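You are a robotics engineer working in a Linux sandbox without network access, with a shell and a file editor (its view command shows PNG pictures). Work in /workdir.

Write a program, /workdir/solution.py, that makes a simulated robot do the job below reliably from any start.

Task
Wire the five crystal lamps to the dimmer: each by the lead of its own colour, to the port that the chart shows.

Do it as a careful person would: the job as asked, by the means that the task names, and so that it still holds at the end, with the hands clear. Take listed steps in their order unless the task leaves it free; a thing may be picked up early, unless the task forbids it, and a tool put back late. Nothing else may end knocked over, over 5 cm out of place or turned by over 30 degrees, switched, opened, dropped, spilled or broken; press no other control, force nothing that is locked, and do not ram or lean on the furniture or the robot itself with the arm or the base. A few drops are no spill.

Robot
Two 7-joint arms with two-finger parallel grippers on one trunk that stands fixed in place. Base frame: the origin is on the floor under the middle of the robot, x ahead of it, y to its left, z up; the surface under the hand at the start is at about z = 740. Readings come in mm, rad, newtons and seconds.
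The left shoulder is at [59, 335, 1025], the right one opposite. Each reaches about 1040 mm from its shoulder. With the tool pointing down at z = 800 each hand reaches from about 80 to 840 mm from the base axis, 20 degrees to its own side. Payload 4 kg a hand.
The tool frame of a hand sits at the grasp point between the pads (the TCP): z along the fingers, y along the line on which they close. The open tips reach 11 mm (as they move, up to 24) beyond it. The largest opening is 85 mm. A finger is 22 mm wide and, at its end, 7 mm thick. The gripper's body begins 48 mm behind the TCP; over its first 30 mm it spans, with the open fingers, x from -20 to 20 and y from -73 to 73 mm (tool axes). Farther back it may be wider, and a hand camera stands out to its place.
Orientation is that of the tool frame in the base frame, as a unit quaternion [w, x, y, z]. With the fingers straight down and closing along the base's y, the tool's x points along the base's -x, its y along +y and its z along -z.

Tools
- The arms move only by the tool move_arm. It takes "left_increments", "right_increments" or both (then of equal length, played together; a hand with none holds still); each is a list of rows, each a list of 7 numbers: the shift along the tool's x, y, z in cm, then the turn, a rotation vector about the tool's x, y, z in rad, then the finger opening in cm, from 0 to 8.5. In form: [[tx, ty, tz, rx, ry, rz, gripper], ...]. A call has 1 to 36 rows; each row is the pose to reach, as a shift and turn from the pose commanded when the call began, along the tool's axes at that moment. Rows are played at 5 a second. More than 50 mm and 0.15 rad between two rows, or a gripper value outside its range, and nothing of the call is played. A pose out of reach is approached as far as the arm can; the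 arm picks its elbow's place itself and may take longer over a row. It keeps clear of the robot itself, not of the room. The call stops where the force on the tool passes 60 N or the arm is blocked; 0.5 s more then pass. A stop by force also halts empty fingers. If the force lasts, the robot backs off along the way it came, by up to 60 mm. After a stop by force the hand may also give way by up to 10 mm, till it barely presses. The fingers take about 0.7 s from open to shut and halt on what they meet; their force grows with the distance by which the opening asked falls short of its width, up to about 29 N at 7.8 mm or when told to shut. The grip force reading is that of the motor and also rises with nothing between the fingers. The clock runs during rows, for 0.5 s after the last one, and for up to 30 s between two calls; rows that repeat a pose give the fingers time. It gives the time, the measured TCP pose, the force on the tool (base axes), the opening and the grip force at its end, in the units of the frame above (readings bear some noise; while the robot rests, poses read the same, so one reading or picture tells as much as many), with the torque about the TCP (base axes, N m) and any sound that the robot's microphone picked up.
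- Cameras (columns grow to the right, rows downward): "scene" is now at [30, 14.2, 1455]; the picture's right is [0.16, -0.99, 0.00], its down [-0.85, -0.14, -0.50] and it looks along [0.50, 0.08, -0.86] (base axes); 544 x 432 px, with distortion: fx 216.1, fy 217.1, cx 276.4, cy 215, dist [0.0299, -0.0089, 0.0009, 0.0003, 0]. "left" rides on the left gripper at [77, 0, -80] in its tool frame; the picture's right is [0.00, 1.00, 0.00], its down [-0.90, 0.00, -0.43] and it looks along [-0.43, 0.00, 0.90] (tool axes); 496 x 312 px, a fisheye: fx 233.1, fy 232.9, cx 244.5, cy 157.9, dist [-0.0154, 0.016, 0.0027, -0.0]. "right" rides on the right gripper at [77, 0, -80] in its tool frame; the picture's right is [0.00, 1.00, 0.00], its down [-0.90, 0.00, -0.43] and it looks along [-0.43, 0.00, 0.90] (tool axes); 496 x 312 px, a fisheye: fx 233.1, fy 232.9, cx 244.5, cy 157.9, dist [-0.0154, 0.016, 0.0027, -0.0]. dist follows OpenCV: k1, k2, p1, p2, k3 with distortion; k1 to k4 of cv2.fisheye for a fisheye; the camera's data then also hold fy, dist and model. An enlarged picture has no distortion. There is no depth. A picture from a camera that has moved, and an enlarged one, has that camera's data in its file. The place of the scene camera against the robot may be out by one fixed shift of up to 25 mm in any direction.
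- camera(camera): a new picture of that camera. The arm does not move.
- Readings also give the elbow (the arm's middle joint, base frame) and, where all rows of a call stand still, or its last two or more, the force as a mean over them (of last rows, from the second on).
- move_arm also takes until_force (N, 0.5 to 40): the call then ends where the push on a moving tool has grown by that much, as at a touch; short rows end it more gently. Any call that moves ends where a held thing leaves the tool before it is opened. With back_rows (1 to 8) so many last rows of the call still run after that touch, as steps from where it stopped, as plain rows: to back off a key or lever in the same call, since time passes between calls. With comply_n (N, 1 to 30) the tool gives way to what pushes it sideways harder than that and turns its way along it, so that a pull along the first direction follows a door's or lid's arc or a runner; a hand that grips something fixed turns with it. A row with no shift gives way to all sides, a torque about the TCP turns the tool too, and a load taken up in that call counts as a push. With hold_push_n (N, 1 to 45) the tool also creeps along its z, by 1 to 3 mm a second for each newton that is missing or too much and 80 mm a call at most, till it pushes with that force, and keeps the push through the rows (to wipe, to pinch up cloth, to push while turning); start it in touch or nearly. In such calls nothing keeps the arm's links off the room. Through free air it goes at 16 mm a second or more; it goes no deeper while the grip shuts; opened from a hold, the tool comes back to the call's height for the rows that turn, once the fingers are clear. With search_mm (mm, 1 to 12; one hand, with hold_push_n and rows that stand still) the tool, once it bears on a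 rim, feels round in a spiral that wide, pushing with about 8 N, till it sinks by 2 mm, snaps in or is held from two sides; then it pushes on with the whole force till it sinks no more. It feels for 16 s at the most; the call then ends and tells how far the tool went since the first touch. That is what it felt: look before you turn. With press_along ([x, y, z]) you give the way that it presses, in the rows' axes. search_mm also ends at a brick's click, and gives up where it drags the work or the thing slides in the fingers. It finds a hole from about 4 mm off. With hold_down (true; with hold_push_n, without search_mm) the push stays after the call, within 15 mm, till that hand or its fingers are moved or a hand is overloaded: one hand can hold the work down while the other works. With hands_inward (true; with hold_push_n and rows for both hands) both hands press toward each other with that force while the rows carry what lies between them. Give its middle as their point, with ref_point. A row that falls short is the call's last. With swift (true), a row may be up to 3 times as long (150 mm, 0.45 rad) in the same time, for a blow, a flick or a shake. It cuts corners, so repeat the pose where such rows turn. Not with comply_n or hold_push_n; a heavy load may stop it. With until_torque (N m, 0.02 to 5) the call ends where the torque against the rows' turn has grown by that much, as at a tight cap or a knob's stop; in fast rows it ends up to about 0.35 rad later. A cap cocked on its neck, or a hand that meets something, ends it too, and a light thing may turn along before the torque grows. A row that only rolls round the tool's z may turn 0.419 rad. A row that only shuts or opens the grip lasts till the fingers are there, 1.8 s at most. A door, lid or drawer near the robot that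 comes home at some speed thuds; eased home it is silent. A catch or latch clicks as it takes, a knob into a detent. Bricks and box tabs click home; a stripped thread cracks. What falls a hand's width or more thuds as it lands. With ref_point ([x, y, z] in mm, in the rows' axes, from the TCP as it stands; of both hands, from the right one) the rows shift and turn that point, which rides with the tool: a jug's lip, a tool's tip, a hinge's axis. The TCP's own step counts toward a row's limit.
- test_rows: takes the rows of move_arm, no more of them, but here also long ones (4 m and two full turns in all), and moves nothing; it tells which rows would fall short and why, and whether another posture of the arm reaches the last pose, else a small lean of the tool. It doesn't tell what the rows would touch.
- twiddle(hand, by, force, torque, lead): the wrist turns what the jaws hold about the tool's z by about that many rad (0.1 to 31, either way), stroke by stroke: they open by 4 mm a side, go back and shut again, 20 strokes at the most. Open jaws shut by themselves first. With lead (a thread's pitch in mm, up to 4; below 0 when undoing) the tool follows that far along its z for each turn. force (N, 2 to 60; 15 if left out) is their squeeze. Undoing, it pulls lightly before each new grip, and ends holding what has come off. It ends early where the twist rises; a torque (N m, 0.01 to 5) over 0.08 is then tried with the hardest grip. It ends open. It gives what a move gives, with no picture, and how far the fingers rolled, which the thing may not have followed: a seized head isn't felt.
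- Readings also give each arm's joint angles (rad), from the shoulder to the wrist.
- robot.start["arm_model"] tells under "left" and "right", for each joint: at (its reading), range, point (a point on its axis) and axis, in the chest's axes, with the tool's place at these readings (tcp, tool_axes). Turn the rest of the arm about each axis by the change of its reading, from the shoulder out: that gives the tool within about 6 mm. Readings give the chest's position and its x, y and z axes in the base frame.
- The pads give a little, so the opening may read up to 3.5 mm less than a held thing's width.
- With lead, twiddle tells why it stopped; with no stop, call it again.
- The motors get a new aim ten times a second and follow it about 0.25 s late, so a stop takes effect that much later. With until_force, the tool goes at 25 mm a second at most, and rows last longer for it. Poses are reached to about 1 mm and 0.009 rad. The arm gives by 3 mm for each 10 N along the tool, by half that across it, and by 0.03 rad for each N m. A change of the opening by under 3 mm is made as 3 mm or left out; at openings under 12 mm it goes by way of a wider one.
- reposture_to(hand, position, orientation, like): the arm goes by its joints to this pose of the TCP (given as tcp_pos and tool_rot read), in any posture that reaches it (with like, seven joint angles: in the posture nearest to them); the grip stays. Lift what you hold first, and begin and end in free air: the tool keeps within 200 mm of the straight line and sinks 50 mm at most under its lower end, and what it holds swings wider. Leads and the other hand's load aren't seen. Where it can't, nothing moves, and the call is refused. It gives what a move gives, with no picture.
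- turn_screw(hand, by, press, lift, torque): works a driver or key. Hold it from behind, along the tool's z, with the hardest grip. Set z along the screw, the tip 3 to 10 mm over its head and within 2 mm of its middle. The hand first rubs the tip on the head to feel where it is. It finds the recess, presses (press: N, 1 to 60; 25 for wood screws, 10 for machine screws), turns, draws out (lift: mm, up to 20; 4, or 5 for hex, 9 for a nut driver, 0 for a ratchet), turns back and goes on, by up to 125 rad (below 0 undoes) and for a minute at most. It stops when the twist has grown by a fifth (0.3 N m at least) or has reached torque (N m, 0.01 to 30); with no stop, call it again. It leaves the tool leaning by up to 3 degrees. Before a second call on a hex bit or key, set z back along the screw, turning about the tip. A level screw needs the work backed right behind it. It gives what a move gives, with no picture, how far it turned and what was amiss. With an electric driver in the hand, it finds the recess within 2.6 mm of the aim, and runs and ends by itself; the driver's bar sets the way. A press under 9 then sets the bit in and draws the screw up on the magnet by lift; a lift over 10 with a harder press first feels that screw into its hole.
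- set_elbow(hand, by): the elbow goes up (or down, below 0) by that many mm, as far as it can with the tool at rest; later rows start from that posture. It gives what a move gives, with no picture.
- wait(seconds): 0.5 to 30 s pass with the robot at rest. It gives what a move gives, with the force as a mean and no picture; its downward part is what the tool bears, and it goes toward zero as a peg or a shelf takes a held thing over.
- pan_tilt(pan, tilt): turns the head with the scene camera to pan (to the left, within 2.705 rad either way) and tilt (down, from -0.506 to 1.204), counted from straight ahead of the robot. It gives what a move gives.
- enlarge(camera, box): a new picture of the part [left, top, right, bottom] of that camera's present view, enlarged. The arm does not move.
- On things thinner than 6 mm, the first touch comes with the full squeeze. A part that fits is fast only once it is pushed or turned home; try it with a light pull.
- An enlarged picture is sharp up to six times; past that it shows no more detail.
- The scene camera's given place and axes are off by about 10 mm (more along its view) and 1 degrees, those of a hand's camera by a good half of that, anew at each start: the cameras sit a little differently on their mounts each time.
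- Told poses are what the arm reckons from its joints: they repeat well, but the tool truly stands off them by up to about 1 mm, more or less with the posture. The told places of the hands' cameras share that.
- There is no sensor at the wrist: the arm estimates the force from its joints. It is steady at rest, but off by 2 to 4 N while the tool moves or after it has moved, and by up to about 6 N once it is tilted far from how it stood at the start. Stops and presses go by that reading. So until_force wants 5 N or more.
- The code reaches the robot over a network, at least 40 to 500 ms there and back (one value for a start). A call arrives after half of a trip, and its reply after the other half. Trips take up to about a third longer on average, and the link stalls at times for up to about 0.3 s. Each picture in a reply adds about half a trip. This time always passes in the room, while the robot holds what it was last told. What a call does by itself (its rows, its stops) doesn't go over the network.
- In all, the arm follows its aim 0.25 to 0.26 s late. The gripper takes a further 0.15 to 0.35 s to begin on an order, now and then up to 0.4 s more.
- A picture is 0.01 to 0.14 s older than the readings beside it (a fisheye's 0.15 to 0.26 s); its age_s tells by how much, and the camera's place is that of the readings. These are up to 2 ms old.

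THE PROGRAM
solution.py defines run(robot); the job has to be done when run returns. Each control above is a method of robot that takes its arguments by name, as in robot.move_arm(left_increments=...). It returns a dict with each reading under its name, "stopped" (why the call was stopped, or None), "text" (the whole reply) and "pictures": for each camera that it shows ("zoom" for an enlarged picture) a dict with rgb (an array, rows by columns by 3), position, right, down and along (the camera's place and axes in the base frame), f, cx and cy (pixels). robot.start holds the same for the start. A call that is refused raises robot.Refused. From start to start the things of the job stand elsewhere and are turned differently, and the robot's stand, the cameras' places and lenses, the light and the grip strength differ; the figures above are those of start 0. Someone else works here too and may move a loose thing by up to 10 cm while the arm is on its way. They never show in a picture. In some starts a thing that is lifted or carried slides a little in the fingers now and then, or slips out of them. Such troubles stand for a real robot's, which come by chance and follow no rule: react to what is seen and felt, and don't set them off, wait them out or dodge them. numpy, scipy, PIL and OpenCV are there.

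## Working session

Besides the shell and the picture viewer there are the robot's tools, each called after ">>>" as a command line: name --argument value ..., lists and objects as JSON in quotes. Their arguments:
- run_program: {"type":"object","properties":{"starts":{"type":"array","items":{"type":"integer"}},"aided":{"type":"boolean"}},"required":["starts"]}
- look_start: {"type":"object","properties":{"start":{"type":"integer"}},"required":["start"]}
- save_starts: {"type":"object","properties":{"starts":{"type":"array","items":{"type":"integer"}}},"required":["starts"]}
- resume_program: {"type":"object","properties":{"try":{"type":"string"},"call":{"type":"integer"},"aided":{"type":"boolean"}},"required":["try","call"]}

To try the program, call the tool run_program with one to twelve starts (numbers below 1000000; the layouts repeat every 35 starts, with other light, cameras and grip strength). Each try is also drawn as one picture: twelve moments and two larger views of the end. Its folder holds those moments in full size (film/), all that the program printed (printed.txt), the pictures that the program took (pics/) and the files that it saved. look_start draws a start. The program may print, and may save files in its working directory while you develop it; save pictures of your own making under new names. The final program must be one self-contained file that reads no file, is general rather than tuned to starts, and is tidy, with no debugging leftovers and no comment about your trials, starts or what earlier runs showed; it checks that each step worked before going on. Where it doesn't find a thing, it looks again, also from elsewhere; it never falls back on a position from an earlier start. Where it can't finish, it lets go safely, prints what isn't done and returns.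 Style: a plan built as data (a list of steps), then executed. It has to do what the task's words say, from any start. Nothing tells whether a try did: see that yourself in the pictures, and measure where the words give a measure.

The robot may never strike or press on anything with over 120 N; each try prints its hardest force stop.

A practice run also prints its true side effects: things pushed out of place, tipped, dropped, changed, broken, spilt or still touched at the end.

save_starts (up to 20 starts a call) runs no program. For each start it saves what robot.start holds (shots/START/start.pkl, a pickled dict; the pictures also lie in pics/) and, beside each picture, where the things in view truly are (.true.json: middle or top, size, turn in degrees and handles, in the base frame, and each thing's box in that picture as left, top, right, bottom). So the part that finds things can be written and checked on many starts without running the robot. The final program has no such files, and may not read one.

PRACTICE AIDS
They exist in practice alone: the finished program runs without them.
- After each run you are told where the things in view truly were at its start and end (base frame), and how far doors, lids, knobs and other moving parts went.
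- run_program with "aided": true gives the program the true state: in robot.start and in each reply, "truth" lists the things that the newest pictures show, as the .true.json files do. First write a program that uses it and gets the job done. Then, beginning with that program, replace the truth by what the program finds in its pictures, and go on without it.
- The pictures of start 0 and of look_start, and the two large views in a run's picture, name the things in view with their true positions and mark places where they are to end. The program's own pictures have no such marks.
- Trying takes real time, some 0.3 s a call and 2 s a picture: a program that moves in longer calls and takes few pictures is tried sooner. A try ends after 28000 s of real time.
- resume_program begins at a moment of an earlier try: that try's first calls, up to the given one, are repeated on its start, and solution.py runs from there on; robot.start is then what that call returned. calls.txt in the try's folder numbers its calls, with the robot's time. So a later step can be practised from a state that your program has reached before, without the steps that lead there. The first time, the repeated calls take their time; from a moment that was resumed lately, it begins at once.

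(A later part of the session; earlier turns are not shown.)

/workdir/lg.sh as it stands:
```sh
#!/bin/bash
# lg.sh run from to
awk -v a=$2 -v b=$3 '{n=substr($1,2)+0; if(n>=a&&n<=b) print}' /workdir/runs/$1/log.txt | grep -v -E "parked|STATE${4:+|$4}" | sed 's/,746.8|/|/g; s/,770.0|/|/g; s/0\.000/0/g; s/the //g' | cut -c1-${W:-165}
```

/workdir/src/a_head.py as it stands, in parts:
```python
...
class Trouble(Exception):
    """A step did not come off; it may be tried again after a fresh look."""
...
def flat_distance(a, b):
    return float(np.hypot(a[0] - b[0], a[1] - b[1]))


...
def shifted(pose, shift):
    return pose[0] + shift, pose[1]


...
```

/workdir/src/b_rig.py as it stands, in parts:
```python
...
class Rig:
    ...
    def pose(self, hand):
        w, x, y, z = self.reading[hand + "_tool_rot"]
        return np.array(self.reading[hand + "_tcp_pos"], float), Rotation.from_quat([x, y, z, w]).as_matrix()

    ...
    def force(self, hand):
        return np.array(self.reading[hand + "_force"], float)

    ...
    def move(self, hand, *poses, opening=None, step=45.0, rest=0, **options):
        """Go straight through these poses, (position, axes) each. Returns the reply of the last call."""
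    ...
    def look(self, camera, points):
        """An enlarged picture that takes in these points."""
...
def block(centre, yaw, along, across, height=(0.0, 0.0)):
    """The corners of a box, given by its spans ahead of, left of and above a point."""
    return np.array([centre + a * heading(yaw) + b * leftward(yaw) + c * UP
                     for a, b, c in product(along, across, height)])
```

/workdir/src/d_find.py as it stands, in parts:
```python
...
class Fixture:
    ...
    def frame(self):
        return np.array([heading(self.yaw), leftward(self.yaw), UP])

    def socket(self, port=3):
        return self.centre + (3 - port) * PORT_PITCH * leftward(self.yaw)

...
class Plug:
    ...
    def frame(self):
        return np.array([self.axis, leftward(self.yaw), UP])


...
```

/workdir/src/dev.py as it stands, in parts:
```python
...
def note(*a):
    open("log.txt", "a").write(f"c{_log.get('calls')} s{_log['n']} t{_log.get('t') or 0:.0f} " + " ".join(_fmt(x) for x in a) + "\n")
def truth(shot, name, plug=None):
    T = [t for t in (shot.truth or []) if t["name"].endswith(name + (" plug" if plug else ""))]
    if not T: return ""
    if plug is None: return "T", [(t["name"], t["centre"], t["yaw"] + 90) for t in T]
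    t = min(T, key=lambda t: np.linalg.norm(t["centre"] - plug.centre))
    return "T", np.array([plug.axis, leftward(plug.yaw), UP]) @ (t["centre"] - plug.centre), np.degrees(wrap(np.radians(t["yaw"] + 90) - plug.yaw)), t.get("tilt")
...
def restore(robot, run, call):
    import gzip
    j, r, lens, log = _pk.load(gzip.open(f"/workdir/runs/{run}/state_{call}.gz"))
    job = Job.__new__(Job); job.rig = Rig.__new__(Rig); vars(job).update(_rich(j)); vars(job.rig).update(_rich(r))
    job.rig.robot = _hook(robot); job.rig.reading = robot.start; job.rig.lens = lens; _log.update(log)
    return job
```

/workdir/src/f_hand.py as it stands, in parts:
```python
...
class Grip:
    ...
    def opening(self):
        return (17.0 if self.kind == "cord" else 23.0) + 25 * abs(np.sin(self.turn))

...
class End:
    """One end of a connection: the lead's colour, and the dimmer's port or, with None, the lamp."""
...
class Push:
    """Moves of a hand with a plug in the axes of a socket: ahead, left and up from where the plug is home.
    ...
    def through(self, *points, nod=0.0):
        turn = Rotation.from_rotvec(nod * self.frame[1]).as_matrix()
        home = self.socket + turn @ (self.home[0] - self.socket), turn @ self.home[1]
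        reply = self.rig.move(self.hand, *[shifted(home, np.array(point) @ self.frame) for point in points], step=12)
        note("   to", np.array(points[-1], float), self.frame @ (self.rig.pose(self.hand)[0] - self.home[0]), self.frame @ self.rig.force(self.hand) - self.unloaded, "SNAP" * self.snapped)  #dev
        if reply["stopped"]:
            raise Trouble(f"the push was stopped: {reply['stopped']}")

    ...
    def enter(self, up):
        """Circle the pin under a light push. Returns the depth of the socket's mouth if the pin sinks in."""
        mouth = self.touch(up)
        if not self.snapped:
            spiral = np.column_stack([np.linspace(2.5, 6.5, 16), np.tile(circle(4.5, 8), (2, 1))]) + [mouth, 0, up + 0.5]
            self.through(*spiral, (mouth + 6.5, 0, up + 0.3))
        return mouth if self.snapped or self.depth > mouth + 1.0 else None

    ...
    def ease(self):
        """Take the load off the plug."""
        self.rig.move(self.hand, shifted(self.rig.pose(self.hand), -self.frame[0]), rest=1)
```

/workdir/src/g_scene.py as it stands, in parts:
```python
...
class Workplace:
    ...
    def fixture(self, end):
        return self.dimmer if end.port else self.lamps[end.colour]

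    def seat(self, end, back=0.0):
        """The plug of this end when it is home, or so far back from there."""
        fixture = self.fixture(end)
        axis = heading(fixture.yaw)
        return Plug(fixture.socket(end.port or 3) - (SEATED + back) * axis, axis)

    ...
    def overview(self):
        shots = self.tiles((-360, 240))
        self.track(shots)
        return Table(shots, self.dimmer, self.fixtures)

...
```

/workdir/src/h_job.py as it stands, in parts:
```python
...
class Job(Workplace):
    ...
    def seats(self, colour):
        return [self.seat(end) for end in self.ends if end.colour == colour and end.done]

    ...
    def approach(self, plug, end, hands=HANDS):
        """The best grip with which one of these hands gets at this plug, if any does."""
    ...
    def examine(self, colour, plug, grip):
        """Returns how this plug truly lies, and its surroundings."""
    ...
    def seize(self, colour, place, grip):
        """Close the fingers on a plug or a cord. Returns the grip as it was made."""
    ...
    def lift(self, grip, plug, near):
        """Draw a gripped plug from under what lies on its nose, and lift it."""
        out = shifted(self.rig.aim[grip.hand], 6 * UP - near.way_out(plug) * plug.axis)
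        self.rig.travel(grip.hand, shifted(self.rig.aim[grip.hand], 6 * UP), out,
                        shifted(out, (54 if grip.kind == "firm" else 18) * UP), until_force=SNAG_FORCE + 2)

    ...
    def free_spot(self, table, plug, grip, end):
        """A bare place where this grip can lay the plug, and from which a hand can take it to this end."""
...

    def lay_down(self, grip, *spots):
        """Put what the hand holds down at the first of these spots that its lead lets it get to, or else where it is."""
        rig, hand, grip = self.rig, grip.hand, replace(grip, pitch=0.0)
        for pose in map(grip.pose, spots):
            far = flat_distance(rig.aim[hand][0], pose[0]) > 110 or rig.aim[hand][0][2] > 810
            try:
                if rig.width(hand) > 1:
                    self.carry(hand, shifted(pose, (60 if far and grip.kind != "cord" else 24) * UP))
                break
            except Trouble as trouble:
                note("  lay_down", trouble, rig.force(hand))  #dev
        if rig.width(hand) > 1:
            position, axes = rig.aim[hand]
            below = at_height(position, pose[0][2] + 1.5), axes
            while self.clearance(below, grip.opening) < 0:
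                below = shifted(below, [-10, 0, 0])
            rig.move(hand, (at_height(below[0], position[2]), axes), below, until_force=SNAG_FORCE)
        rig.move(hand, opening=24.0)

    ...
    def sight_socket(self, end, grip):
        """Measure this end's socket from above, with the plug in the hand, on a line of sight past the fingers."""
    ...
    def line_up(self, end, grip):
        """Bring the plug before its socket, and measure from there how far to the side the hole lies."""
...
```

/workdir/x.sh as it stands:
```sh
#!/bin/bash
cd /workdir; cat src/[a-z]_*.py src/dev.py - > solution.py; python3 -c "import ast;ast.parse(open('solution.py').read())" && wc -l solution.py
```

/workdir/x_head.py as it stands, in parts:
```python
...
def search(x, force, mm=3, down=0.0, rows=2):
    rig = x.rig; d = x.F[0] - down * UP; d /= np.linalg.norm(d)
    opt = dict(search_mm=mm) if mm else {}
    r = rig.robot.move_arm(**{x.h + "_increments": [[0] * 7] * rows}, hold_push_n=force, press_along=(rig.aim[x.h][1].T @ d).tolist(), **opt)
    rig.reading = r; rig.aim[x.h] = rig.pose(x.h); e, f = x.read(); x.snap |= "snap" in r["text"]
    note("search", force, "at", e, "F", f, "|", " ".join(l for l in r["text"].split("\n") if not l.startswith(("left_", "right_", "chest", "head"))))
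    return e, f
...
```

```bash
cd /workdir; cat > sm.py <<'E'
import sys,re,glob
# sm.py RUN [bad]  one line per advance
for f in sorted(glob.glob(f'runs/{sys.argv[1]}*/log.txt'),key=lambda f:int(re.search(r'start(\d+)',f).group(1))):
    rows=[]; cur=None; peak=0
    for l in open(f):
        l=l.rstrip(); c,s,t,rest=l.split(' ',3); r=rest.strip()
        if r.startswith('STATE'): cur=[f'{c} {s} {r[6:8]}']; rows.append(cur); peak=0; continue
        if cur is None: 
            if r.startswith(('STEP','NOHOLE')): rows.append([c,s,'!'+r[:90]])
            continue
        if m:=re.match(r'examine \w+ <(\S+?),\w+,y(\S+)> head \S+ fine \((-?\d+)\.\d,(-?\d+)\.\d,\S+\|(-?\d+)\.\d\) (\S+)',r): cur.append(f'({m[3]},{m[4]}|{m[5]})'+(f' fill{m[6]}' if float(m[6])<.85 else ''))
        elif m:=re.match(r'options \[(\S+)',r):
            if float(m[1])>0: cur.append('opt'+r[8:].replace('.0','').replace(' ',','))
        elif m:=re.match(r'shut <(\S+)> (\S+)',r): cur.append(m[1].replace(',y0.0','').replace(',firm','')+('' if 12.5<float(m[2])<14 else ' w'+m[2]))
        elif m:=re.match(r'pitch (\S+)',r):
            if abs(float(m[1]))>1.8: cur.append('p'+m[1])
        elif m:=re.match(r'to \[.*?\] \[.*?\] \[(\S+) \S+ \S+\] ?(SNAP)?',r):
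            if not m[2]: peak=max(peak,-float(m[1]))
        elif m:=re.match(r'RESULT the \w+ lead in (port \d|its lamp) \w+ (\w+)',r): cur.append(f"=>{m[1][-1].replace('p','L')} {peak:.0f}N"+('' if m[2]=='True' else ' FAIL'))
        elif m:=re.match(r'spot \((-?\d+)\.\d,(-?\d+)\.\d,\S+\|(-?\d+)',r): cur.append(f'spot({m[1]},{m[2]}|{m[3]})')
        elif r.startswith(('TROUBLE','STEP','RISE','UNDONE','MOVED','HEARD','lay_down','NOHOLE','WRONG','PRESSED','short')): cur.append('!'+r.replace('TROUBLE ','').replace('the ','')[:60])
        elif r.startswith('DRAW'): cur.append('!'+re.sub(r',746.8|\.\d','',r))
        elif r.startswith('cord'): cur.append('cord '+r.split()[-1])
        elif r.startswith('END'): rows.append([c,t,'!'+r])
    print('==',f.split('/')[1],len(rows)-1,'moves; peaks',' '.join(re.findall(r'(\d+)N',' '.join(' '.join(r) for r in rows))))
    for r in rows:
        line=' '.join(r)
        if len(sys.argv)<3 or '!' in line or 'FAIL' in line: print(line[:230])
E
python3 sm.py 031
```

```text
== 031_start5 18 moves; peaks 12 22 18 15 11 12 20 16 5 15
c58 s30 pu (603,-205|-21) r0.1 =>L 12N
c84 s37 pu (647,-96|-20) l0.26,y0.4 spot(603,-108|0)
c99 s42 pu (603,-106|-7) l0.1 =>1 22N
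c129 s49 gr (499,-34|-19) r0.1 =>L 18N
c159 s56 gr (602,85|53) opt[62,14,70] !fingers did not get down to table
c168 s60 gr (602,84|53) opt[57.5,64,70] l0.1 =>5 15N
c200 s67 or (620,-29|-7) fill0.51 !orange plug could not be made out
c207 s71 or (492,228|49) l0.1 =>L 11N
c234 s78 or (617,21|-72) !DRAW orange (617,21|-72) 164 <l0,cord,y3> (574,144|-68) (459,249|-55) cord 0.000 l0.1,cord,y3.1 w3.2
c250 s83 or (549,137|-53) l0.1 =>2 12N
c278 s90 wh (484,-248|22) opt[49.5,17,70] l0.17,light,y-0.4 spot(435,-228|0)
c293 s95 wh (437,-226|14) l0.1 =>L 20N
c323 s102 wh (477,-210|-89) opt[95.8,14,70] r0.1,light spot(567,-168|0)
c338 s107 wh (560,-167|-43) l0.1 p4.6 =>4 16N
c369 s114 bl (554,394|-5) l0.1 spot(472,239|0)
c384 s119 bl (475,240|-26) opt[0.25,14.8,70] r0.1,y0.4 =>L 5N
c410 s126 bl (479,160|89) opt[61,14,70] l0.1,light spot(508,107|22)
c425 s131 bl (507,105|60) l0.1 p2.9 =>3 15N
c464 t886 !END []
== 031_start6 15 moves; peaks 6 28 23 17 17 9 20 7 19 17 28 24 21
c58 s30 or (459,82|-37) opt[3.2,14,70] l0.1 =>2 6N
c82 s37 or (540,184|4) l0.1 =>L 28N FAIL spot(559,277|0) !orange lead in its lamp did not go home
c125 s44 or (554,275|25) l0.1 =>L 23N
c159 s51 wh (426,-206|18) l0.1 =>L 17N
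c186 s58 wh (450,-257|-88) r0.1 p-2.9 =>4 17N
c216 s65 pu (543,-254|-22) r0.1 =>L 9N
c243 s72 pu (566,-139|-19) l0.1 =>1 20N
c274 s79 gr (547,-17|-3) r0.1 =>L 7N
c299 s86 gr (529,3|66) r0.1,y-0.2 p7.4 =>5 19N
c329 s93 bl (557,233|6) l0.1 spot(558,181|0)
c344 s98 bl (556,182|-3) r0.1 =>L 17N
c372 s105 bl (500,108|93) opt[105,14,70] l0.1,light spot(390,-166|-22)
c387 s110 bl (394,-154|34) l0.1 =>3 28N FAIL spot(488,-93|0) !blue lead in port 3 did not go home
c430 s117 bl !MOVED dimmer (634.1,-21.8,770.0|0.9) (628.2,-17.6,770.0|-1.9 (482,-92|6) r0.1 p2.9 =>3 24N FAIL spot(514,-245|0) !blue lead in port 3 did not go home
c470 s124 bl (511,-244|-2) r0.1 p4.0 =>3 21N
c512 t1059 !END []
```

View /workdir/runs/031_start6/film.png

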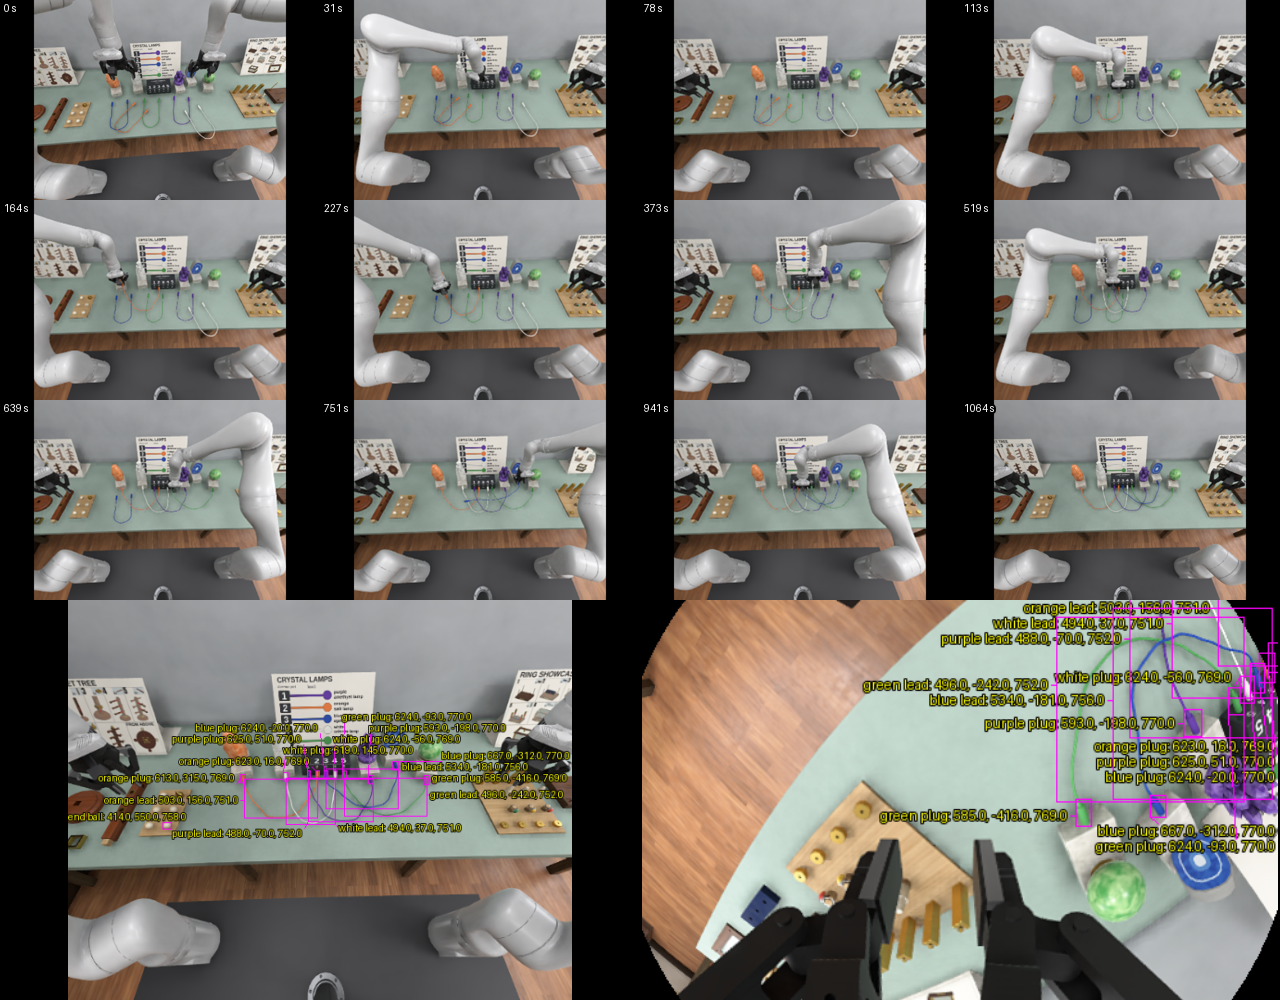

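```bash
cd /workdir; f(){ ./lg.sh $1 $2 $3 "loose|options|sight" | sed -E 's/^c([0-9]+) s[0-9]+ t[0-9]+ +/\1 /; s/0\.0[0-9]+/0/g' | cut -c1-120; }; f 031_start6 92 118; echo; f 031_start6 399 424 | grep -v "hole\|lined"; echo; f 031_start6 448 464
```

```text
92 shut <l0.1,firm,y0.0> 13.5 [2.4 1.7 2.6] [0.33 0.24 0.62]
93 hold 13.5 0 [T [0.48 -0.27 0.20] 0.49 90]
93 pitch 0.57
96 hole 3 [-0.17 -0.37 0] [16.6 16.3] [T [[salt lamp [682.0 334.0 835.0] 16.0]]]
98 hold 13.5 0 [T [0.16 0 -0.30] -0.27 90]
98 lined [[0.28 0.16 0]] [1.3 0.60 0.90]
99 to [-13.0 0 0.30] [-12.9 -0.12 0.10] [-1.7 -0.95 1.2] 
100 to [-8.0 0 0.30] [-8.0 0.10 0.40] [1.1 -0.53 -1.5] 
101 to [-6.5 0 0.30] [-7.6 -0.11 0.40] [0 -0.32 -1.3] 
102 to [-5.0 0 0.30] [-6.5 -0.64 0.70] [-1.8 -0.51 -1.2] 
103 to [-3.5 0 0.30] [-5.8 -0.32 -0.10] [-4.4 0.15 -0.20] 
104 to [0.70 0 0.60] [-3.5 -0.27 -0.10] [-7.8 1.9 0.50] 
105 to [2.0 0.93 -1.7] [-3.4 -0.20 -0.10] [-11.0 2.3 4.7] 
106 to [3.3 2.1 -2.9] [-2.9 0 0.10] [-11.7 -0.44 5.9] 
107 to [4.6 1.8 -3.6] [-2.8 0 0.40] [-14.0 -0 7.9] 
108 to [5.9 1.8 -4.3] [-2.3 -0 -0.20] [-17.8 0.91 9.8] 
109 to [7.2 2.3 -4.5] [-1.5 -0.22 -1.2] [-17.6 -0.60 8.5] 
110 to [8.5 2.0 -5.5] [-1.0 -0 -1.9] [-19.5 0.28 8.8] 
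111 to [9.8 2.1 -6.4] [-0.71 -0 -2.3] [-20.9 0.98 10.1] 
112 to [11.1 2.6 -6.3] [-0.65 -0.16 -2.6] [-22.2 0 10.0] 
113 to [12.4 2.6 -6.3] [-0.21 -0 -2.9] [-22.4 0.39 10.0] 
114 to [13.7 2.8 -6.3] [0.21 -0.10 -3.2] [-23.6 1.4 9.1] 
115 to [15.0 3.5 -6.9] [0.97 -0.32 -4.1] [-26.1 0.44 9.9] 
116 to [16.3 3.7 -7.0] [1.2 -0.19 -4.3] [-26.5 -0.49 10.1] 
117 to [17.6 3.4 -6.9] [2.1 -0 -4.7] [-26.8 -0.60 9.7] 
118 to [18.9 3.1 -7.1] [3.3 0 -5.3] [-27.6 -1.2 8.7] 

403 hold 13.5 0 [T [-1.3 -0.50 0] 0 90]
404 to [-13.0 0 0.30] [-13.3 0.69 1.4] [-1.9 0.73 -1.3] 
405 to [-8.0 0 0.30] [-7.6 0.50 2.3] [1.6 0.47 -0.80] 
406 to [-6.5 0 0.30] [-7.2 0.49 2.2] [-0.69 0.81 0] 
407 to [-5.0 0 0.30] [-6.7 -0.22 1.7] [-2.4 1.0 -0.60] 
408 to [-3.5 0 0.30] [-6.2 -0.42 1.4] [-4.9 1.3 -1.7] 
409 to [0.32 0 0.60] [-3.9 -0.46 0] [-7.0 0.81 -1.5] 
410 to [1.6 0.41 -2.6] [-3.7 -0.46 0] [-9.5 2.3 3.4] 
411 to [2.9 1.5 -3.7] [-3.0 -0.28 0.30] [-11.4 2.4 6.9] 
412 to [4.2 2.7 -3.5] [-2.9 -0.18 0.30] [-12.7 1.6 6.5] 
413 to [5.5 3.5 -4.4] [-2.5 -0 0.30] [-13.4 0.81 6.3] 
414 to [6.8 3.9 -5.9] [-1.8 -0.10 -0.10] [-15.7 2.5 9.3] 
415 to [8.1 5.2 -6.4] [-1.4 0.20 -0.10] [-17.4 -0.12 9.2] 
416 to [9.4 5.1 -7.0] [-0.98 -0 -0.60] [-20.0 1.4 9.6] 
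417 to [10.7 5.8 -7.3] [-0.57 0.19 -1.3] [-21.4 0.34 10.2] 
418 to [12.0 6.0 -7.1] [-0.17 0.18 -1.7] [-22.3 0.26 9.1] 
419 to [13.3 6.1 -7.7] [0.13 0.27 -2.2] [-22.8 0.16 8.6] 
420 to [14.6 6.2 -8.7] [1.1 0 -3.6] [-23.9 0.78 10.1] 
421 to [15.9 6.6 -8.7] [1.2 0.16 -3.6] [-26.2 0.42 10.0] 
422 to [17.2 6.8 -8.7] [1.6 0.15 -3.9] [-26.9 0.43 10.2] 
423 to [18.5 7.0 -8.5] [2.1 0.14 -4.1] [-27.5 0.44 9.8] 
424 to [19.8 7.2 -8.7] [3.3 -0 -4.4] [-27.2 0.43 8.2] 

448 to [-8.0 0 0.30] [-7.8 0.53 0.98] [-0.29 -0.51 -1.1] 
449 to [-6.5 0 0.30] [-7.3 0.94 1.1] [-1.7 -0.34 -0.60] 
450 to [-5.0 0 0.30] [-6.6 0.55 0.98] [-4.4 -0.60 0] 
451 to [-3.5 0 0.30] [-6.4 0.56 0.78] [-5.4 -1.0 -0.20] 
452 to [0.14 0 0.60] [-3.9 0.21 -0.32] [-7.7 -2.5 -1.1] 
453 to [1.4 -1.2 -2.7] [-3.6 0.22 -0.12] [-10.4 -2.4 3.6] 
454 to [2.7 -2.5 -4.2] [-3.3 -0 -0.22] [-12.6 -2.2 5.7] 
455 to [4.0 -3.5 -5.6] [-2.8 -0.16 -0.22] [-14.2 -0.81 8.1] 
456 to [5.3 -3.9 -6.4] [-2.2 -0.25 -0.62] [-16.3 -0.76 9.7] 
457 to [6.6 -4.3 -6.6] [-2.0 -0.25 -0.82] [-18.3 -1.3 8.9] 
458 to [7.9 -5.0 -7.4] [-1.8 -0.34 -1.1] [-19.8 -1.0 10.4] 
459 to [9.2 -5.5 -7.1] [-1.4 -0.23 -1.3] [-21.2 -0.87 9.5] 
460 to [10.5 -5.9 -7.4] [-1.1 -0.53 -1.9] [-21.9 -0.18 10.3] 
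461 to [11.8 -6.0 -7.2] [3.0 -0.84 -3.1] [-18.1 1.0 6.6] 
462 to [13.1 -5.5 -9.6] [3.0 -0.84 -3.1] [-21.0 -0.76 10.0] 
463 to [14.4 -5.9 -9.6] [3.1 -0.73 -3.2] [-22.7 -1.1 10.4] 
464 to [15.7 -6.5 -9.3] [3.3 -0.83 -3.5] [-23.6 -0.22 10.3] 
```

```bash
cd /workdir; cat > exp_press.py <<'E'
def trials(job, colour, hand, plan):
    rig = job.rig; _n = note
    def quiet(*a):
        if any(w in str(a[0]) for w in ("TRIAL", "TROUBLE", "HEARD", "pull")): _n(*a)
    globals()["note"] = quiet
    where = None
    for target, pre, bear, thrust, down, nod in plan:
        end = End(colour, target) if isinstance(target, int) else End(target)
        grip = None
        try:
            table = job.overview()
            plugs = table.plugs(colour, job.seats(colour))
            plug = plugs[0] if where is None else min(plugs, key=lambda p: flat_distance(p.centre, where))
            grip = job.approach(plug, end, [hand])
            plug, near = job.examine(colour, plug, grip)
            grip = job.seize(colour, plug, job.approach(plug, end, [hand])); job.lift(grip, plug, near)
            job.sight_socket(end, grip); fx = job.fixture(end); c0 = fx.centre.copy()
            _ch = job.check_hold; job.check_hold = lambda c, g, p: _ch(colour, g, p)
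            try: job.line_up(end, grip)
            finally: del job.check_hold
            push = Push(rig, grip, job.seat(end))
            mouth = push.enter(0.3)
            if mouth is None: raise Trouble("no entry")
            aim, left, up, rows = mouth + 6.5, 0.0, 0.6, []
            def F(): return push.frame @ rig.force(hand) - push.unloaded
            def row(): rows.append((round(push.depth, 1), round(float((rig.pose(hand)[0] - push.home[0])[2]), 1), *np.round(F()).astype(int).tolist()))
            while not push.snapped and aim - push.depth < pre:
                f = F(); aim += 1.3; left += 0.5 * f[1]; up -= np.clip(0.7 * (bear - f[2]), -2, 3)
                push.through((aim, left, up))
            row(); early = push.snapped
            if not push.snapped:
                turn = Rotation.from_rotvec(nod * push.frame[1]).as_matrix()
                home = push.socket + turn @ (push.home[0] - push.socket), turn @ push.home[1]
                rig.move(hand, shifted(home, np.array([aim + thrust, left, up - down]) @ push.frame), step=50); row()
            ok = push.snapped; push.ease(); row()
            shot = rig.look(hand, block(fx.socket(end.port or 3), fx.yaw, (-60, 25), (-60, 60), (-30, 40)))
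            held = replace(job.seat(end), centre=job.seat(end).centre + rig.pose(hand)[0] - push.home[0])
            note("TRIAL", target, pre, bear, thrust, down, nod, "|", grip.tilt, "EARLY" if early else ok, "mouth", mouth, str(rows).replace(" ", ""), truth(shot, colour, held))
            back = start = push.depth
            for k in range(14):
                back -= 3 if k < 4 or not ok else 3; push.through((back, 0, -4 if ok and push.depth > start - 7 else 0))
                if push.depth < start - 16: break
        except Trouble as t:
            note("TROUBLE", t)
        if grip and rig.opening[hand] == 0:
            spot = job.free_spot(table, plug, grip, End(colour, 4)); job.lay_down(grip, spot); where = spot.centre
E
(cat exp_press.py; cat <<'E'
def run(robot):
    job = restore(robot, "031_start6", int(sorted(int(f[6:-3]) for f in __import__("os").listdir("/workdir/runs/031_start6") if f.startswith("state_"))[1]))
    plan = [(t, *s) for s in ((8, 2, 12, 2, 0), (8, 2, 17, 3, 0), (8, 0, 22, 0, 0), (10, 4, 10, 2, 0.02)) for t in ("orange", "white", 4)]
    trials(job, "orange", "left", plan)
E
) | ./x.sh; ls runs/031_start6 | grep state_ | sort -t_ -k2 -n | tr '\n' ' '; sed -n '80,84p' runs/031_start6/calls.txt | cut -c1-100
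```

```text
1771 solution.py
state_58.gz state_82.gz state_125.gz state_159.gz state_186.gz state_216.gz state_243.gz state_274.gz state_299.gz state_329.gz state_344.gz state_372.gz state_387.gz state_430.gz state_470.gz 80 124.8 s move_arm
81 126.0 s move_arm
82 127.4 s move_arm
83 137.1 s move_arm
84 140.3 s move_arm
```

```bash
cd /workdir && ls && cat build.sh x.sh && wc -l src/*.py && cat exp_press.py && tail -30 solution.py
```

```text
base.py
build.sh
cal1.py
e1.py
e2.py
e3.py
e4.py
e5.py
exp_press.py
ld.py
lg.sh
mont.py
o1.txt
o2.txt
pics
runs
shots
sm.py
solution.py
src
src_old1
src_old2
st.py
start0
sv.py
t1.py
t10.py
t11.py
t2.py
t3.py
t4.py
t5.py
t6.py
t7.py
t8.py
t9.py
tv.py
v
x.sh
x_head.py
#!/bin/bash
cd /workdir
if [ "$1" = final ]; then cat src/[a-z]_*.py | grep -v '#dev' | sed 's/Job(_hook(robot))/Job(robot)/' > solution.py; else cat src/[a-z]_*.py src/dev.py > solution.py; fi
python3 -c "import ast;ast.parse(open('solution.py').read())" && wc -l solution.py
#!/bin/bash
cd /workdir; cat src/[a-z]_*.py src/dev.py - > solution.py; python3 -c "import ast;ast.parse(open('solution.py').read())" && wc -l solution.py
  141 src/a_head.py
  111 src/b_rig.py
  114 src/c_maps.py
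  329 src/d_find.py
   66 src/dev.py
  186 src/e_measure.py
  104 src/f_hand.py
  236 src/g_scene.py
  434 src/h_job.py
 1721 total
def trials(job, colour, hand, plan):
    rig = job.rig; _n = note
    def quiet(*a):
        if any(w in str(a[0]) for w in ("TRIAL", "TROUBLE", "HEARD", "pull")): _n(*a)
    globals()["note"] = quiet
    where = None
    for target, pre, bear, thrust, down, nod in plan:
        end = End(colour, target) if isinstance(target, int) else End(target)
        grip = None
        try:
            table = job.overview()
            plugs = table.plugs(colour, job.seats(colour))
            plug = plugs[0] if where is None else min(plugs, key=lambda p: flat_distance(p.centre, where))
            grip = job.approach(plug, end, [hand])
            plug, near = job.examine(colour, plug, grip)
            grip = job.seize(colour, plug, job.approach(plug, end, [hand])); job.lift(grip, plug, near)
            job.sight_socket(end, grip); fx = job.fixture(end); c0 = fx.centre.copy()
            _ch = job.check_hold; job.check_hold = lambda c, g, p: _ch(colour, g, p)
            try: job.line_up(end, grip)
            finally: del job.check_hold
            push = Push(rig, grip, job.seat(end))
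            mouth = push.enter(0.3)
            if mouth is None: raise Trouble("no entry")
            aim, left, up, rows = mouth + 6.5, 0.0, 0.6, []
            def F(): return push.frame @ rig.force(hand) - push.unloaded
            def row(): rows.append((round(push.depth, 1), round(float((rig.pose(hand)[0] - push.home[0])[2]), 1), *np.round(F()).astype(int).tolist()))
            while not push.snapped and aim - push.depth < pre:
                f = F(); aim += 1.3; left += 0.5 * f[1]; up -= np.clip(0.7 * (bear - f[2]), -2, 3)
                push.through((aim, left, up))
            row(); early = push.snapped
            if not push.snapped:
                turn = Rotation.from_rotvec(nod * push.frame[1]).as_matrix()
                home = push.socket + turn @ (push.home[0] - push.socket), turn @ push.home[1]
                rig.move(hand, shifted(home, np.array([aim + thrust, left, up - down]) @ push.frame), step=50); row()
            ok = push.snapped; push.ease(); row()
            shot = rig.look(hand, block(fx.socket(end.port or 3), fx.yaw, (-60, 25), (-60, 60), (-30, 40)))
            held = replace(job.seat(end), centre=job.seat(end).centre + rig.pose(hand)[0] - push.home[0])
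            note("TRIAL", target, pre, bear, thrust, down, nod, "|", grip.tilt, "EARLY" if early else ok, "mouth", mouth, str(rows).replace(" ", ""), truth(shot, colour, held))
            back = start = push.depth
            for k in range(14):
                back -= 3 if k < 4 or not ok else 3; push.through((back, 0, -4 if ok and push.depth > start - 7 else 0))
                if push.depth < start - 16: break
        except Trouble as t:
            note("TROUBLE", t)
        if grip and rig.opening[hand] == 0:
            spot = job.free_spot(table, plug, grip, End(colour, 4)); job.lay_down(grip, spot); where = spot.centre
            push = Push(rig, grip, job.seat(end))
            mouth = push.enter(0.3)
            if mouth is None: raise Trouble("no entry")
            aim, left, up, rows = mouth + 6.5, 0.0, 0.6, []
            def F(): return push.frame @ rig.force(hand) - push.unloaded
            def row(): rows.append((round(push.depth, 1), round(float((rig.pose(hand)[0] - push.home[0])[2]), 1), *np.round(F()).astype(int).tolist()))
            while not push.snapped and aim - push.depth < pre:
                f = F(); aim += 1.3; left += 0.5 * f[1]; up -= np.clip(0.7 * (bear - f[2]), -2, 3)
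                push.through((aim, left, up))
            row(); early = push.snapped
            if not push.snapped:
                turn = Rotation.from_rotvec(nod * push.frame[1]).as_matrix()
                home = push.socket + turn @ (push.home[0] - push.socket), turn @ push.home[1]
                rig.move(hand, shifted(home, np.array([aim + thrust, left, up - down]) @ push.frame), step=50); row()
            ok = push.snapped; push.ease(); row()
            shot = rig.look(hand, block(fx.socket(end.port or 3), fx.yaw, (-60, 25), (-60, 60), (-30, 40)))
            held = replace(job.seat(end), centre=job.seat(end).centre + rig.pose(hand)[0] - push.home[0])
            note("TRIAL", target, pre, bear, thrust, down, nod, "|", grip.tilt, "EARLY" if early else ok, "mouth", mouth, str(rows).replace(" ", ""), truth(shot, colour, held))
            back = start = push.depth
            for k in range(14):
                back -= 3 if k < 4 or not ok else 3; push.through((back, 0, -4 if ok and push.depth > start - 7 else 0))
                if push.depth < start - 16: break
        except Trouble as t:
            note("TROUBLE", t)
        if grip and rig.opening[hand] == 0:
            spot = job.free_spot(table, plug, grip, End(colour, 4)); job.lay_down(grip, spot); where = spot.centre
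def run(robot):
    job = restore(robot, "031_start6", int(sorted(int(f[6:-3]) for f in __import__("os").listdir("/workdir/runs/031_start6") if f.startswith("state_"))[1]))
    plan = [(t, *s) for s in ((8, 2, 12, 2, 0), (8, 2, 17, 3, 0), (8, 0, 22, 0, 0), (10, 4, 10, 2, 0.02)) for t in ("orange", "white", 4)]
    trials(job, "orange", "left", plan)
```

```bash
cd /workdir && cat src/a_head.py src/b_rig.py src/f_hand.py
```

```text
"""Wire five crystal lamps to a dimmer, each by the lead of its colour, to the port on the chart.

The head camera reads the chart and keeps track of the leads. The hand cameras, calibrated on the
dimmer's ports, measure sockets and plugs. Lengths are in mm, angles in rad, in the base frame.
"""
import re
from contextlib import contextmanager
from dataclasses import dataclass, replace
from functools import partial
from itertools import combinations, permutations, product

import cv2
import numpy as np
from scipy import ndimage, sparse
from scipy.optimize import least_squares, linear_sum_assignment, minimize
from scipy.sparse.csgraph import dijkstra
from scipy.spatial import cKDTree
from scipy.spatial.transform import Rotation

HANDS = ("left", "right")
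SIDE = {"left": 1, "right": -1}
UP = np.array([0.0, 0.0, 1.0])
WRIST, REACH = 310.0, 718.0          # the wrist behind the TCP, and its reach from the shoulder
FINGERTIP, FINGER_WIDTH = 23.7, 22.0
SEAM = (FINGER_WIDTH / 2, 0.0, 3.0)   # where the shut pads meet, on the camera's side (tool axes)
TILTS = (0.1, 0.17, 0.26, 0.34)      # the more upright the hand, the better it holds a plug
HOVER = 90.0                         # how far above a plug the hand looks at it
SNAG_FORCE = 9.0                     # a lead that pulls harder than this has caught on something

# The things of the job.
TABLE = 740.0
SOCKET_Z = TABLE + 30.0
DIMMER_TOP = TABLE + 68.0
PORTS = (1, 2, 3, 4, 5)
PORT_PITCH = 36.0
PLUG_RADIUS = 6.8
PLUG_Z = TABLE + PLUG_RADIUS
BODY, PIN, CONE = 31.0, 9.0, 10.0
SEATED = 16.0                        # from a socket's face to the middle of a plug that is home
LEAD = 545.0                         # the length of a lead with its plugs
COLOURS = ("purple", "orange", "blue", "white", "green")
HUES = {"purple": (0.45, 0.89), "orange": (0.72, -0.69), "blue": (-0.62, 0.78), "green": (-0.68, -0.73)}


class Trouble(Exception):
    """A step did not come off; it may be tried again after a fresh look."""


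# ---------------------------------------------------------------------------------- geometry

def heading(yaw):
    return np.array([np.cos(yaw), np.sin(yaw), 0.0])


def leftward(yaw):
    return np.array([-np.sin(yaw), np.cos(yaw), 0.0])


def wrap(angle):
    return (angle + np.pi) % (2 * np.pi) - np.pi


def at_height(point, z):
    return np.array([point[0], point[1], z])


def flat_distance(a, b):
    return float(np.hypot(a[0] - b[0], a[1] - b[1]))


def tool_axes(yaw=0.0, tilt=0.0, roll=0.0):
    """Fingers down and tilted toward the heading yaw, the camera behind them, rolled about that heading."""
    return Rotation.from_euler("ZXY", [yaw, roll, np.pi - tilt]).as_matrix()


def shifted(pose, shift):
    return pose[0] + shift, pose[1]


def between(start, poses, step):
    """Poses at short, even steps on the straight way from start through these poses."""
    path, (position, axes) = [], start
    for goal, goal_axes in poses:
        turn = Rotation.from_matrix(axes.T @ goal_axes).as_rotvec()
        count = int(max(1, np.ceil(np.linalg.norm(goal - position) / step), np.ceil(np.linalg.norm(turn) / 0.13)))
        for share in np.arange(1, count + 1) / count:
            path.append((position + share * (goal - position), axes @ Rotation.from_rotvec(share * turn).as_matrix()))
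        position, axes = path[-1]
    return path


def sample(image, uv):
    """Bilinear values of a one-channel image at pixel places (..., 2); zero outside."""
    return ndimage.map_coordinates(image, [uv[..., 1], uv[..., 0]], order=1, cval=0.0)


class Shot:
    """A picture without distortion. `fix` corrects the told camera pose: a shift and a turn, in its axes."""

    def __init__(self, picture, fix):
        self.rgb = np.asarray(picture["rgb"])
        self.f = float(picture["f"])
        self.centre = np.array([picture["cx"], picture["cy"]], float)
        self.told = told_pose(picture)
        self.correct(fix)

    def correct(self, fix):
        self.position, self.axes = corrected(self.told, fix)
        return self

    def project(self, points):
        v = (np.asarray(points, float) - self.position) @ self.axes
        return v[..., :2] / np.maximum(v[..., 2:], 1.0) * self.f + self.centre

    def hit(self, uv, z):
        """Where the rays through these pixels meet the level z."""
        xy = (np.asarray(uv, float) - self.centre) / self.f
        ray = np.concatenate([xy, np.ones_like(xy[..., :1])], -1) @ self.axes.T
        return self.position + ray * (z - self.position[2]) / ray[..., 2:]

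    def scale(self, point):
        """Pixels for each mm at this point."""
        return self.f / float((point - self.position) @ self.axes[:, 2])

    def warp(self, points):
        """The picture's colours at a grid of points, and which of these it shows."""
        uv = self.project(points).astype(np.float32)
        height, width = self.rgb.shape[:2]
        shown = (uv > 1).all(-1) & (uv[..., 0] < width - 2) & (uv[..., 1] < height - 2)
        return cv2.remap(self.rgb, uv, None, cv2.INTER_LINEAR, borderMode=cv2.BORDER_REPLICATE), shown


def told_pose(picture):
    axes = np.array([picture["right"], picture["down"], picture["along"]], float).T
    return np.array(picture["position"], float), axes


def corrected(pose, fix):
    position, axes = pose
    return position + axes @ fix[:3], axes @ Rotation.from_rotvec(fix[3:]).as_matrix()


# ---------------------------------------------------------------------------------- the robot

class Rig:
    """Moves to poses in the base frame, and aimed pictures."""

    def __init__(self, robot):
        self.robot = robot
        self.reading = robot.start
        self.lens = robot.start["pictures"]
        self.aim = {hand: self.pose(hand) for hand in HANDS}
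        self.opening = {hand: self.width(hand) for hand in HANDS}
        self.fix = {camera: np.zeros(6) for camera in HANDS + ("scene",)}
        self.head = told_pose(self.lens["scene"])
        self.mount, self.shoulder = {}, {}
        self.heard = set()
        chest = np.array(robot.start["chest position"])
        for hand in HANDS:
            (tcp, tool), (position, axes) = self.pose(hand), told_pose(self.lens[hand])
            self.mount[hand] = tool.T @ (position - tcp), tool.T @ axes
            self.shoulder[hand] = chest + robot.start["arm_model"][hand]["point"][1]

    def pose(self, hand):
        w, x, y, z = self.reading[hand + "_tool_rot"]
        return np.array(self.reading[hand + "_tcp_pos"], float), Rotation.from_quat([x, y, z, w]).as_matrix()

    def width(self, hand):
        return self.reading[hand + "_gripper_width"]

    def force(self, hand):
        return np.array(self.reading[hand + "_force"], float)

    def overreach(self, hand, position, axes):
        """By how much the wrist would lie beyond the arm's comfortable reach."""
        return float(np.linalg.norm(position - WRIST * axes[:, 2] - self.shoulder[hand])) - REACH

    def twist_room(self, hand, position, axes):
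        """How far the hand could still turn about the upright at this pose; below zero, it is out of range."""
        (x, y, _), across = position - self.shoulder[hand], axes[:, 1]
        twist = 1.3 + wrap(SIDE[hand] * (np.arctan2(-across[0], across[1]) - np.arctan2(y, x)) - 1.3)
        slack = -self.overreach(hand, position, axes)
        return min(twist + min(0.75, 0.11 + 0.0025 * slack), min(3.1, 0.9 + 0.022 * slack) - twist)

    def within_reach(self, hand, position, axes):
        """This position, drawn in toward the shoulder as far as needed."""
        position = np.array(position, float)
        while self.overreach(hand, position, axes) > 0:
            inward = at_height(self.shoulder[hand] - position, 0.0)
            position += 5 * inward / np.linalg.norm(inward)
        return position

    def move(self, hand, *poses, opening=None, step=45.0, rest=0, **options):
        """Go straight through these poses, (position, axes) each. Returns the reply of the last call."""
        if opening is not None:
            self.opening[hand] = opening
        path = between(self.aim[hand], poses or [self.aim[hand]], step)
        path += path[-1:] * rest
        while path:
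            part, path = path[:30], path[30:]
            origin, frame = self.aim[hand]
            grip = float(np.clip(self.opening[hand], 0, 85)) / 10
            rows = [[*(frame.T @ (p - origin) / 10).tolist(),
                     *Rotation.from_matrix(frame.T @ r).as_rotvec().tolist(), grip] for p, r in part]
            self.reading = self.robot.move_arm(**{hand + "_increments": rows}, **options)
            self.heard.update(re.findall(r"\b(snap|pop)\b", self.reading["text"]))
            self.aim[hand] = self.pose(hand) if self.reading["stopped"] else part[-1]
            if self.reading["stopped"]:
                break
        return self.reading

    def travel(self, hand, *poses, **options):
        """A move through free air, which has to arrive."""
        for _ in range(3):
            reply = self.move(hand, *poses, **options)
            if reply["stopped"]:
                raise Trouble(f"the {hand} hand was stopped: {reply['stopped']}")
            (position, axes), (goal, goal_axes) = self.pose(hand), self.aim[hand]
            if (np.linalg.norm(position - goal) < 3.5
                    and Rotation.from_matrix(axes.T @ goal_axes).magnitude() < 0.03):
                return
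            note("  short", hand, position - goal, self.force(hand), reply["text"][-200:].replace("\n", " "))  #dev
            self.aim[hand], poses = (position, axes), [(goal, goal_axes)]
        raise Trouble(f"the {hand} hand fell short of its pose")

    def turn_head(self, pan, tilt):
        self.reading = self.robot.pan_tilt(pan=float(pan), tilt=float(tilt))
        self.head = told_pose(self.robot.camera(camera="scene")["pictures"]["scene"])

    def look(self, camera, points):
        """An enlarged picture that takes in these points."""
        pose, lens = self.head, self.lens[camera]
        if camera != "scene":
            (tcp, tool), (offset, axes) = self.pose(camera), self.mount[camera]
            pose = tcp + tool @ offset, tool @ axes
        position, axes = corrected(pose, self.fix[camera])
        v = (np.asarray(points, float) - position) @ axes
        radius = np.maximum(np.hypot(v[:, 0], v[:, 1]), 1e-6)
        spread = radius / v[:, 2] if camera == "scene" else np.arctan2(radius, v[:, 2])
        uv = v[:, :2] * (lens["f"] * spread / radius)[:, None] + [lens["cx"], lens["cy"]]
        size = np.array(lens["rgb"].shape[1::-1])
        low = np.clip(np.floor(uv.min(0)), 0, size - 40)
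        high = np.clip(np.ceil(uv.max(0)), low + 40, size)
        reply = self.robot.enlarge(camera=camera, box=[int(n) for n in (*low, *high)])
        return Shot(reply["pictures"]["zoom"], self.fix[camera])


def block(centre, yaw, along, across, height=(0.0, 0.0)):
    """The corners of a box, given by its spans ahead of, left of and above a point."""
    return np.array([centre + a * heading(yaw) + b * leftward(yaw) + c * UP
                     for a, b, c in product(along, across, height)])



# ---------------------------------------------------------------------------------- gripping and pushing

@dataclass(frozen=True)
class Grip:
    """How a hand takes a plug or a cord.

    `tilt` and `turn` are the hand's, `rise` is the height of its fingertips over the table, and `pitch`
    tells how far the plug's nose pointed down when it was taken.
    """
    hand: str
    tilt: float
    kind: str = "firm"
    turn: float = 0.0
    rise: float = -0.7
    pitch: float = 0.0

    @property
    def opening(self):
        return (17.0 if self.kind == "cord" else 23.0) + 25 * abs(np.sin(self.turn))

    @property
    def forward(self):
        return np.cos(self.turn) > 0

    def pose(self, plug):
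        axes = tool_axes(plug.yaw + self.turn, self.tilt + self.pitch)
        centre = PLUG_RADIUS + BODY / 2 * abs(np.sin(self.pitch))
        height = FINGERTIP * np.cos(self.tilt) + FINGER_WIDTH / 2 * np.sin(self.tilt) + self.rise - centre
        ahead = 1.0 if self.kind == "firm" else -2.0
        return plug.centre + ahead * plug.axis - height / np.cos(self.tilt) * axes[:, 2], axes


@dataclass
class End:
    """One end of a connection: the lead's colour, and the dimmer's port or, with None, the lamp."""
    colour: str
    port: int = None
    done: bool = False

    def __str__(self):
        return f"the {self.colour} lead in " + (f"port {self.port}" if self.port else "its lamp")


class Push:
    """Moves of a hand with a plug in the axes of a socket: ahead, left and up from where the plug is home.

    The arm gives by about 0.65 mm for each newton, so how far it lags behind its aim tells how hard it pushes.
    """

    def __init__(self, rig, grip, seat):
        self.rig, self.hand, self.frame = rig, grip.hand, seat.frame
        self.home, self.socket = grip.pose(seat), seat.centre + SEATED * seat.axis
        self.unloaded = self.frame @ rig.force(self.hand)
        rig.heard.discard("snap")

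    @property
    def snapped(self):
        return "snap" in self.rig.heard

    @property
    def depth(self):
        return float((self.rig.pose(self.hand)[0] - self.home[0]) @ self.frame[0])

    def through(self, *points, nod=0.0):
        turn = Rotation.from_rotvec(nod * self.frame[1]).as_matrix()
        home = self.socket + turn @ (self.home[0] - self.socket), turn @ self.home[1]
        reply = self.rig.move(self.hand, *[shifted(home, np.array(point) @ self.frame) for point in points], step=12)
        note("   to", np.array(points[-1], float), self.frame @ (self.rig.pose(self.hand)[0] - self.home[0]), self.frame @ self.rig.force(self.hand) - self.unloaded, "SNAP" * self.snapped)  #dev
        if reply["stopped"]:
            raise Trouble(f"the push was stopped: {reply['stopped']}")

    def touch(self, up):
        """Creep ahead until the pin bears lightly. Returns the depth at which it does."""
        self.through((-13, 0, up))
        self.unloaded = self.frame @ self.rig.force(self.hand)
        for aim in np.arange(-8.0, 7.0, 1.5):
            self.through((aim, 0, up))
            if self.snapped or aim - self.depth > 2.0:
                return self.depth
        raise Trouble("the pin met nothing")

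    def enter(self, up):
        """Circle the pin under a light push. Returns the depth of the socket's mouth if the pin sinks in."""
        mouth = self.touch(up)
        if not self.snapped:
            spiral = np.column_stack([np.linspace(2.5, 6.5, 16), np.tile(circle(4.5, 8), (2, 1))]) + [mouth, 0, up + 0.5]
            self.through(*spiral, (mouth + 6.5, 0, up + 0.3))
        return mouth if self.snapped or self.depth > mouth + 1.0 else None

    def press(self, aim, up, deepest, lag=22.0):
        """Push harder step by step until the plug snaps home. Bearing down keeps the socket's base from sliding."""
        left = 0.0
        while not self.snapped and aim - self.depth < lag and self.depth < deepest:
            back, aside, lift = self.frame @ self.rig.force(self.hand) - self.unloaded
            bear = np.clip(0.9 * (-back - 4), 0, 10)
            aim, left, up = aim + 1.3, left + 0.5 * aside, up - np.clip(0.7 * (bear - lift), -2, 3)
            self.through((aim, left, up), nod=0.0025 * bear)
        return self.snapped

    def ease(self):
        """Take the load off the plug."""
        self.rig.move(self.hand, shifted(self.rig.pose(self.hand), -self.frame[0]), rest=1)
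```

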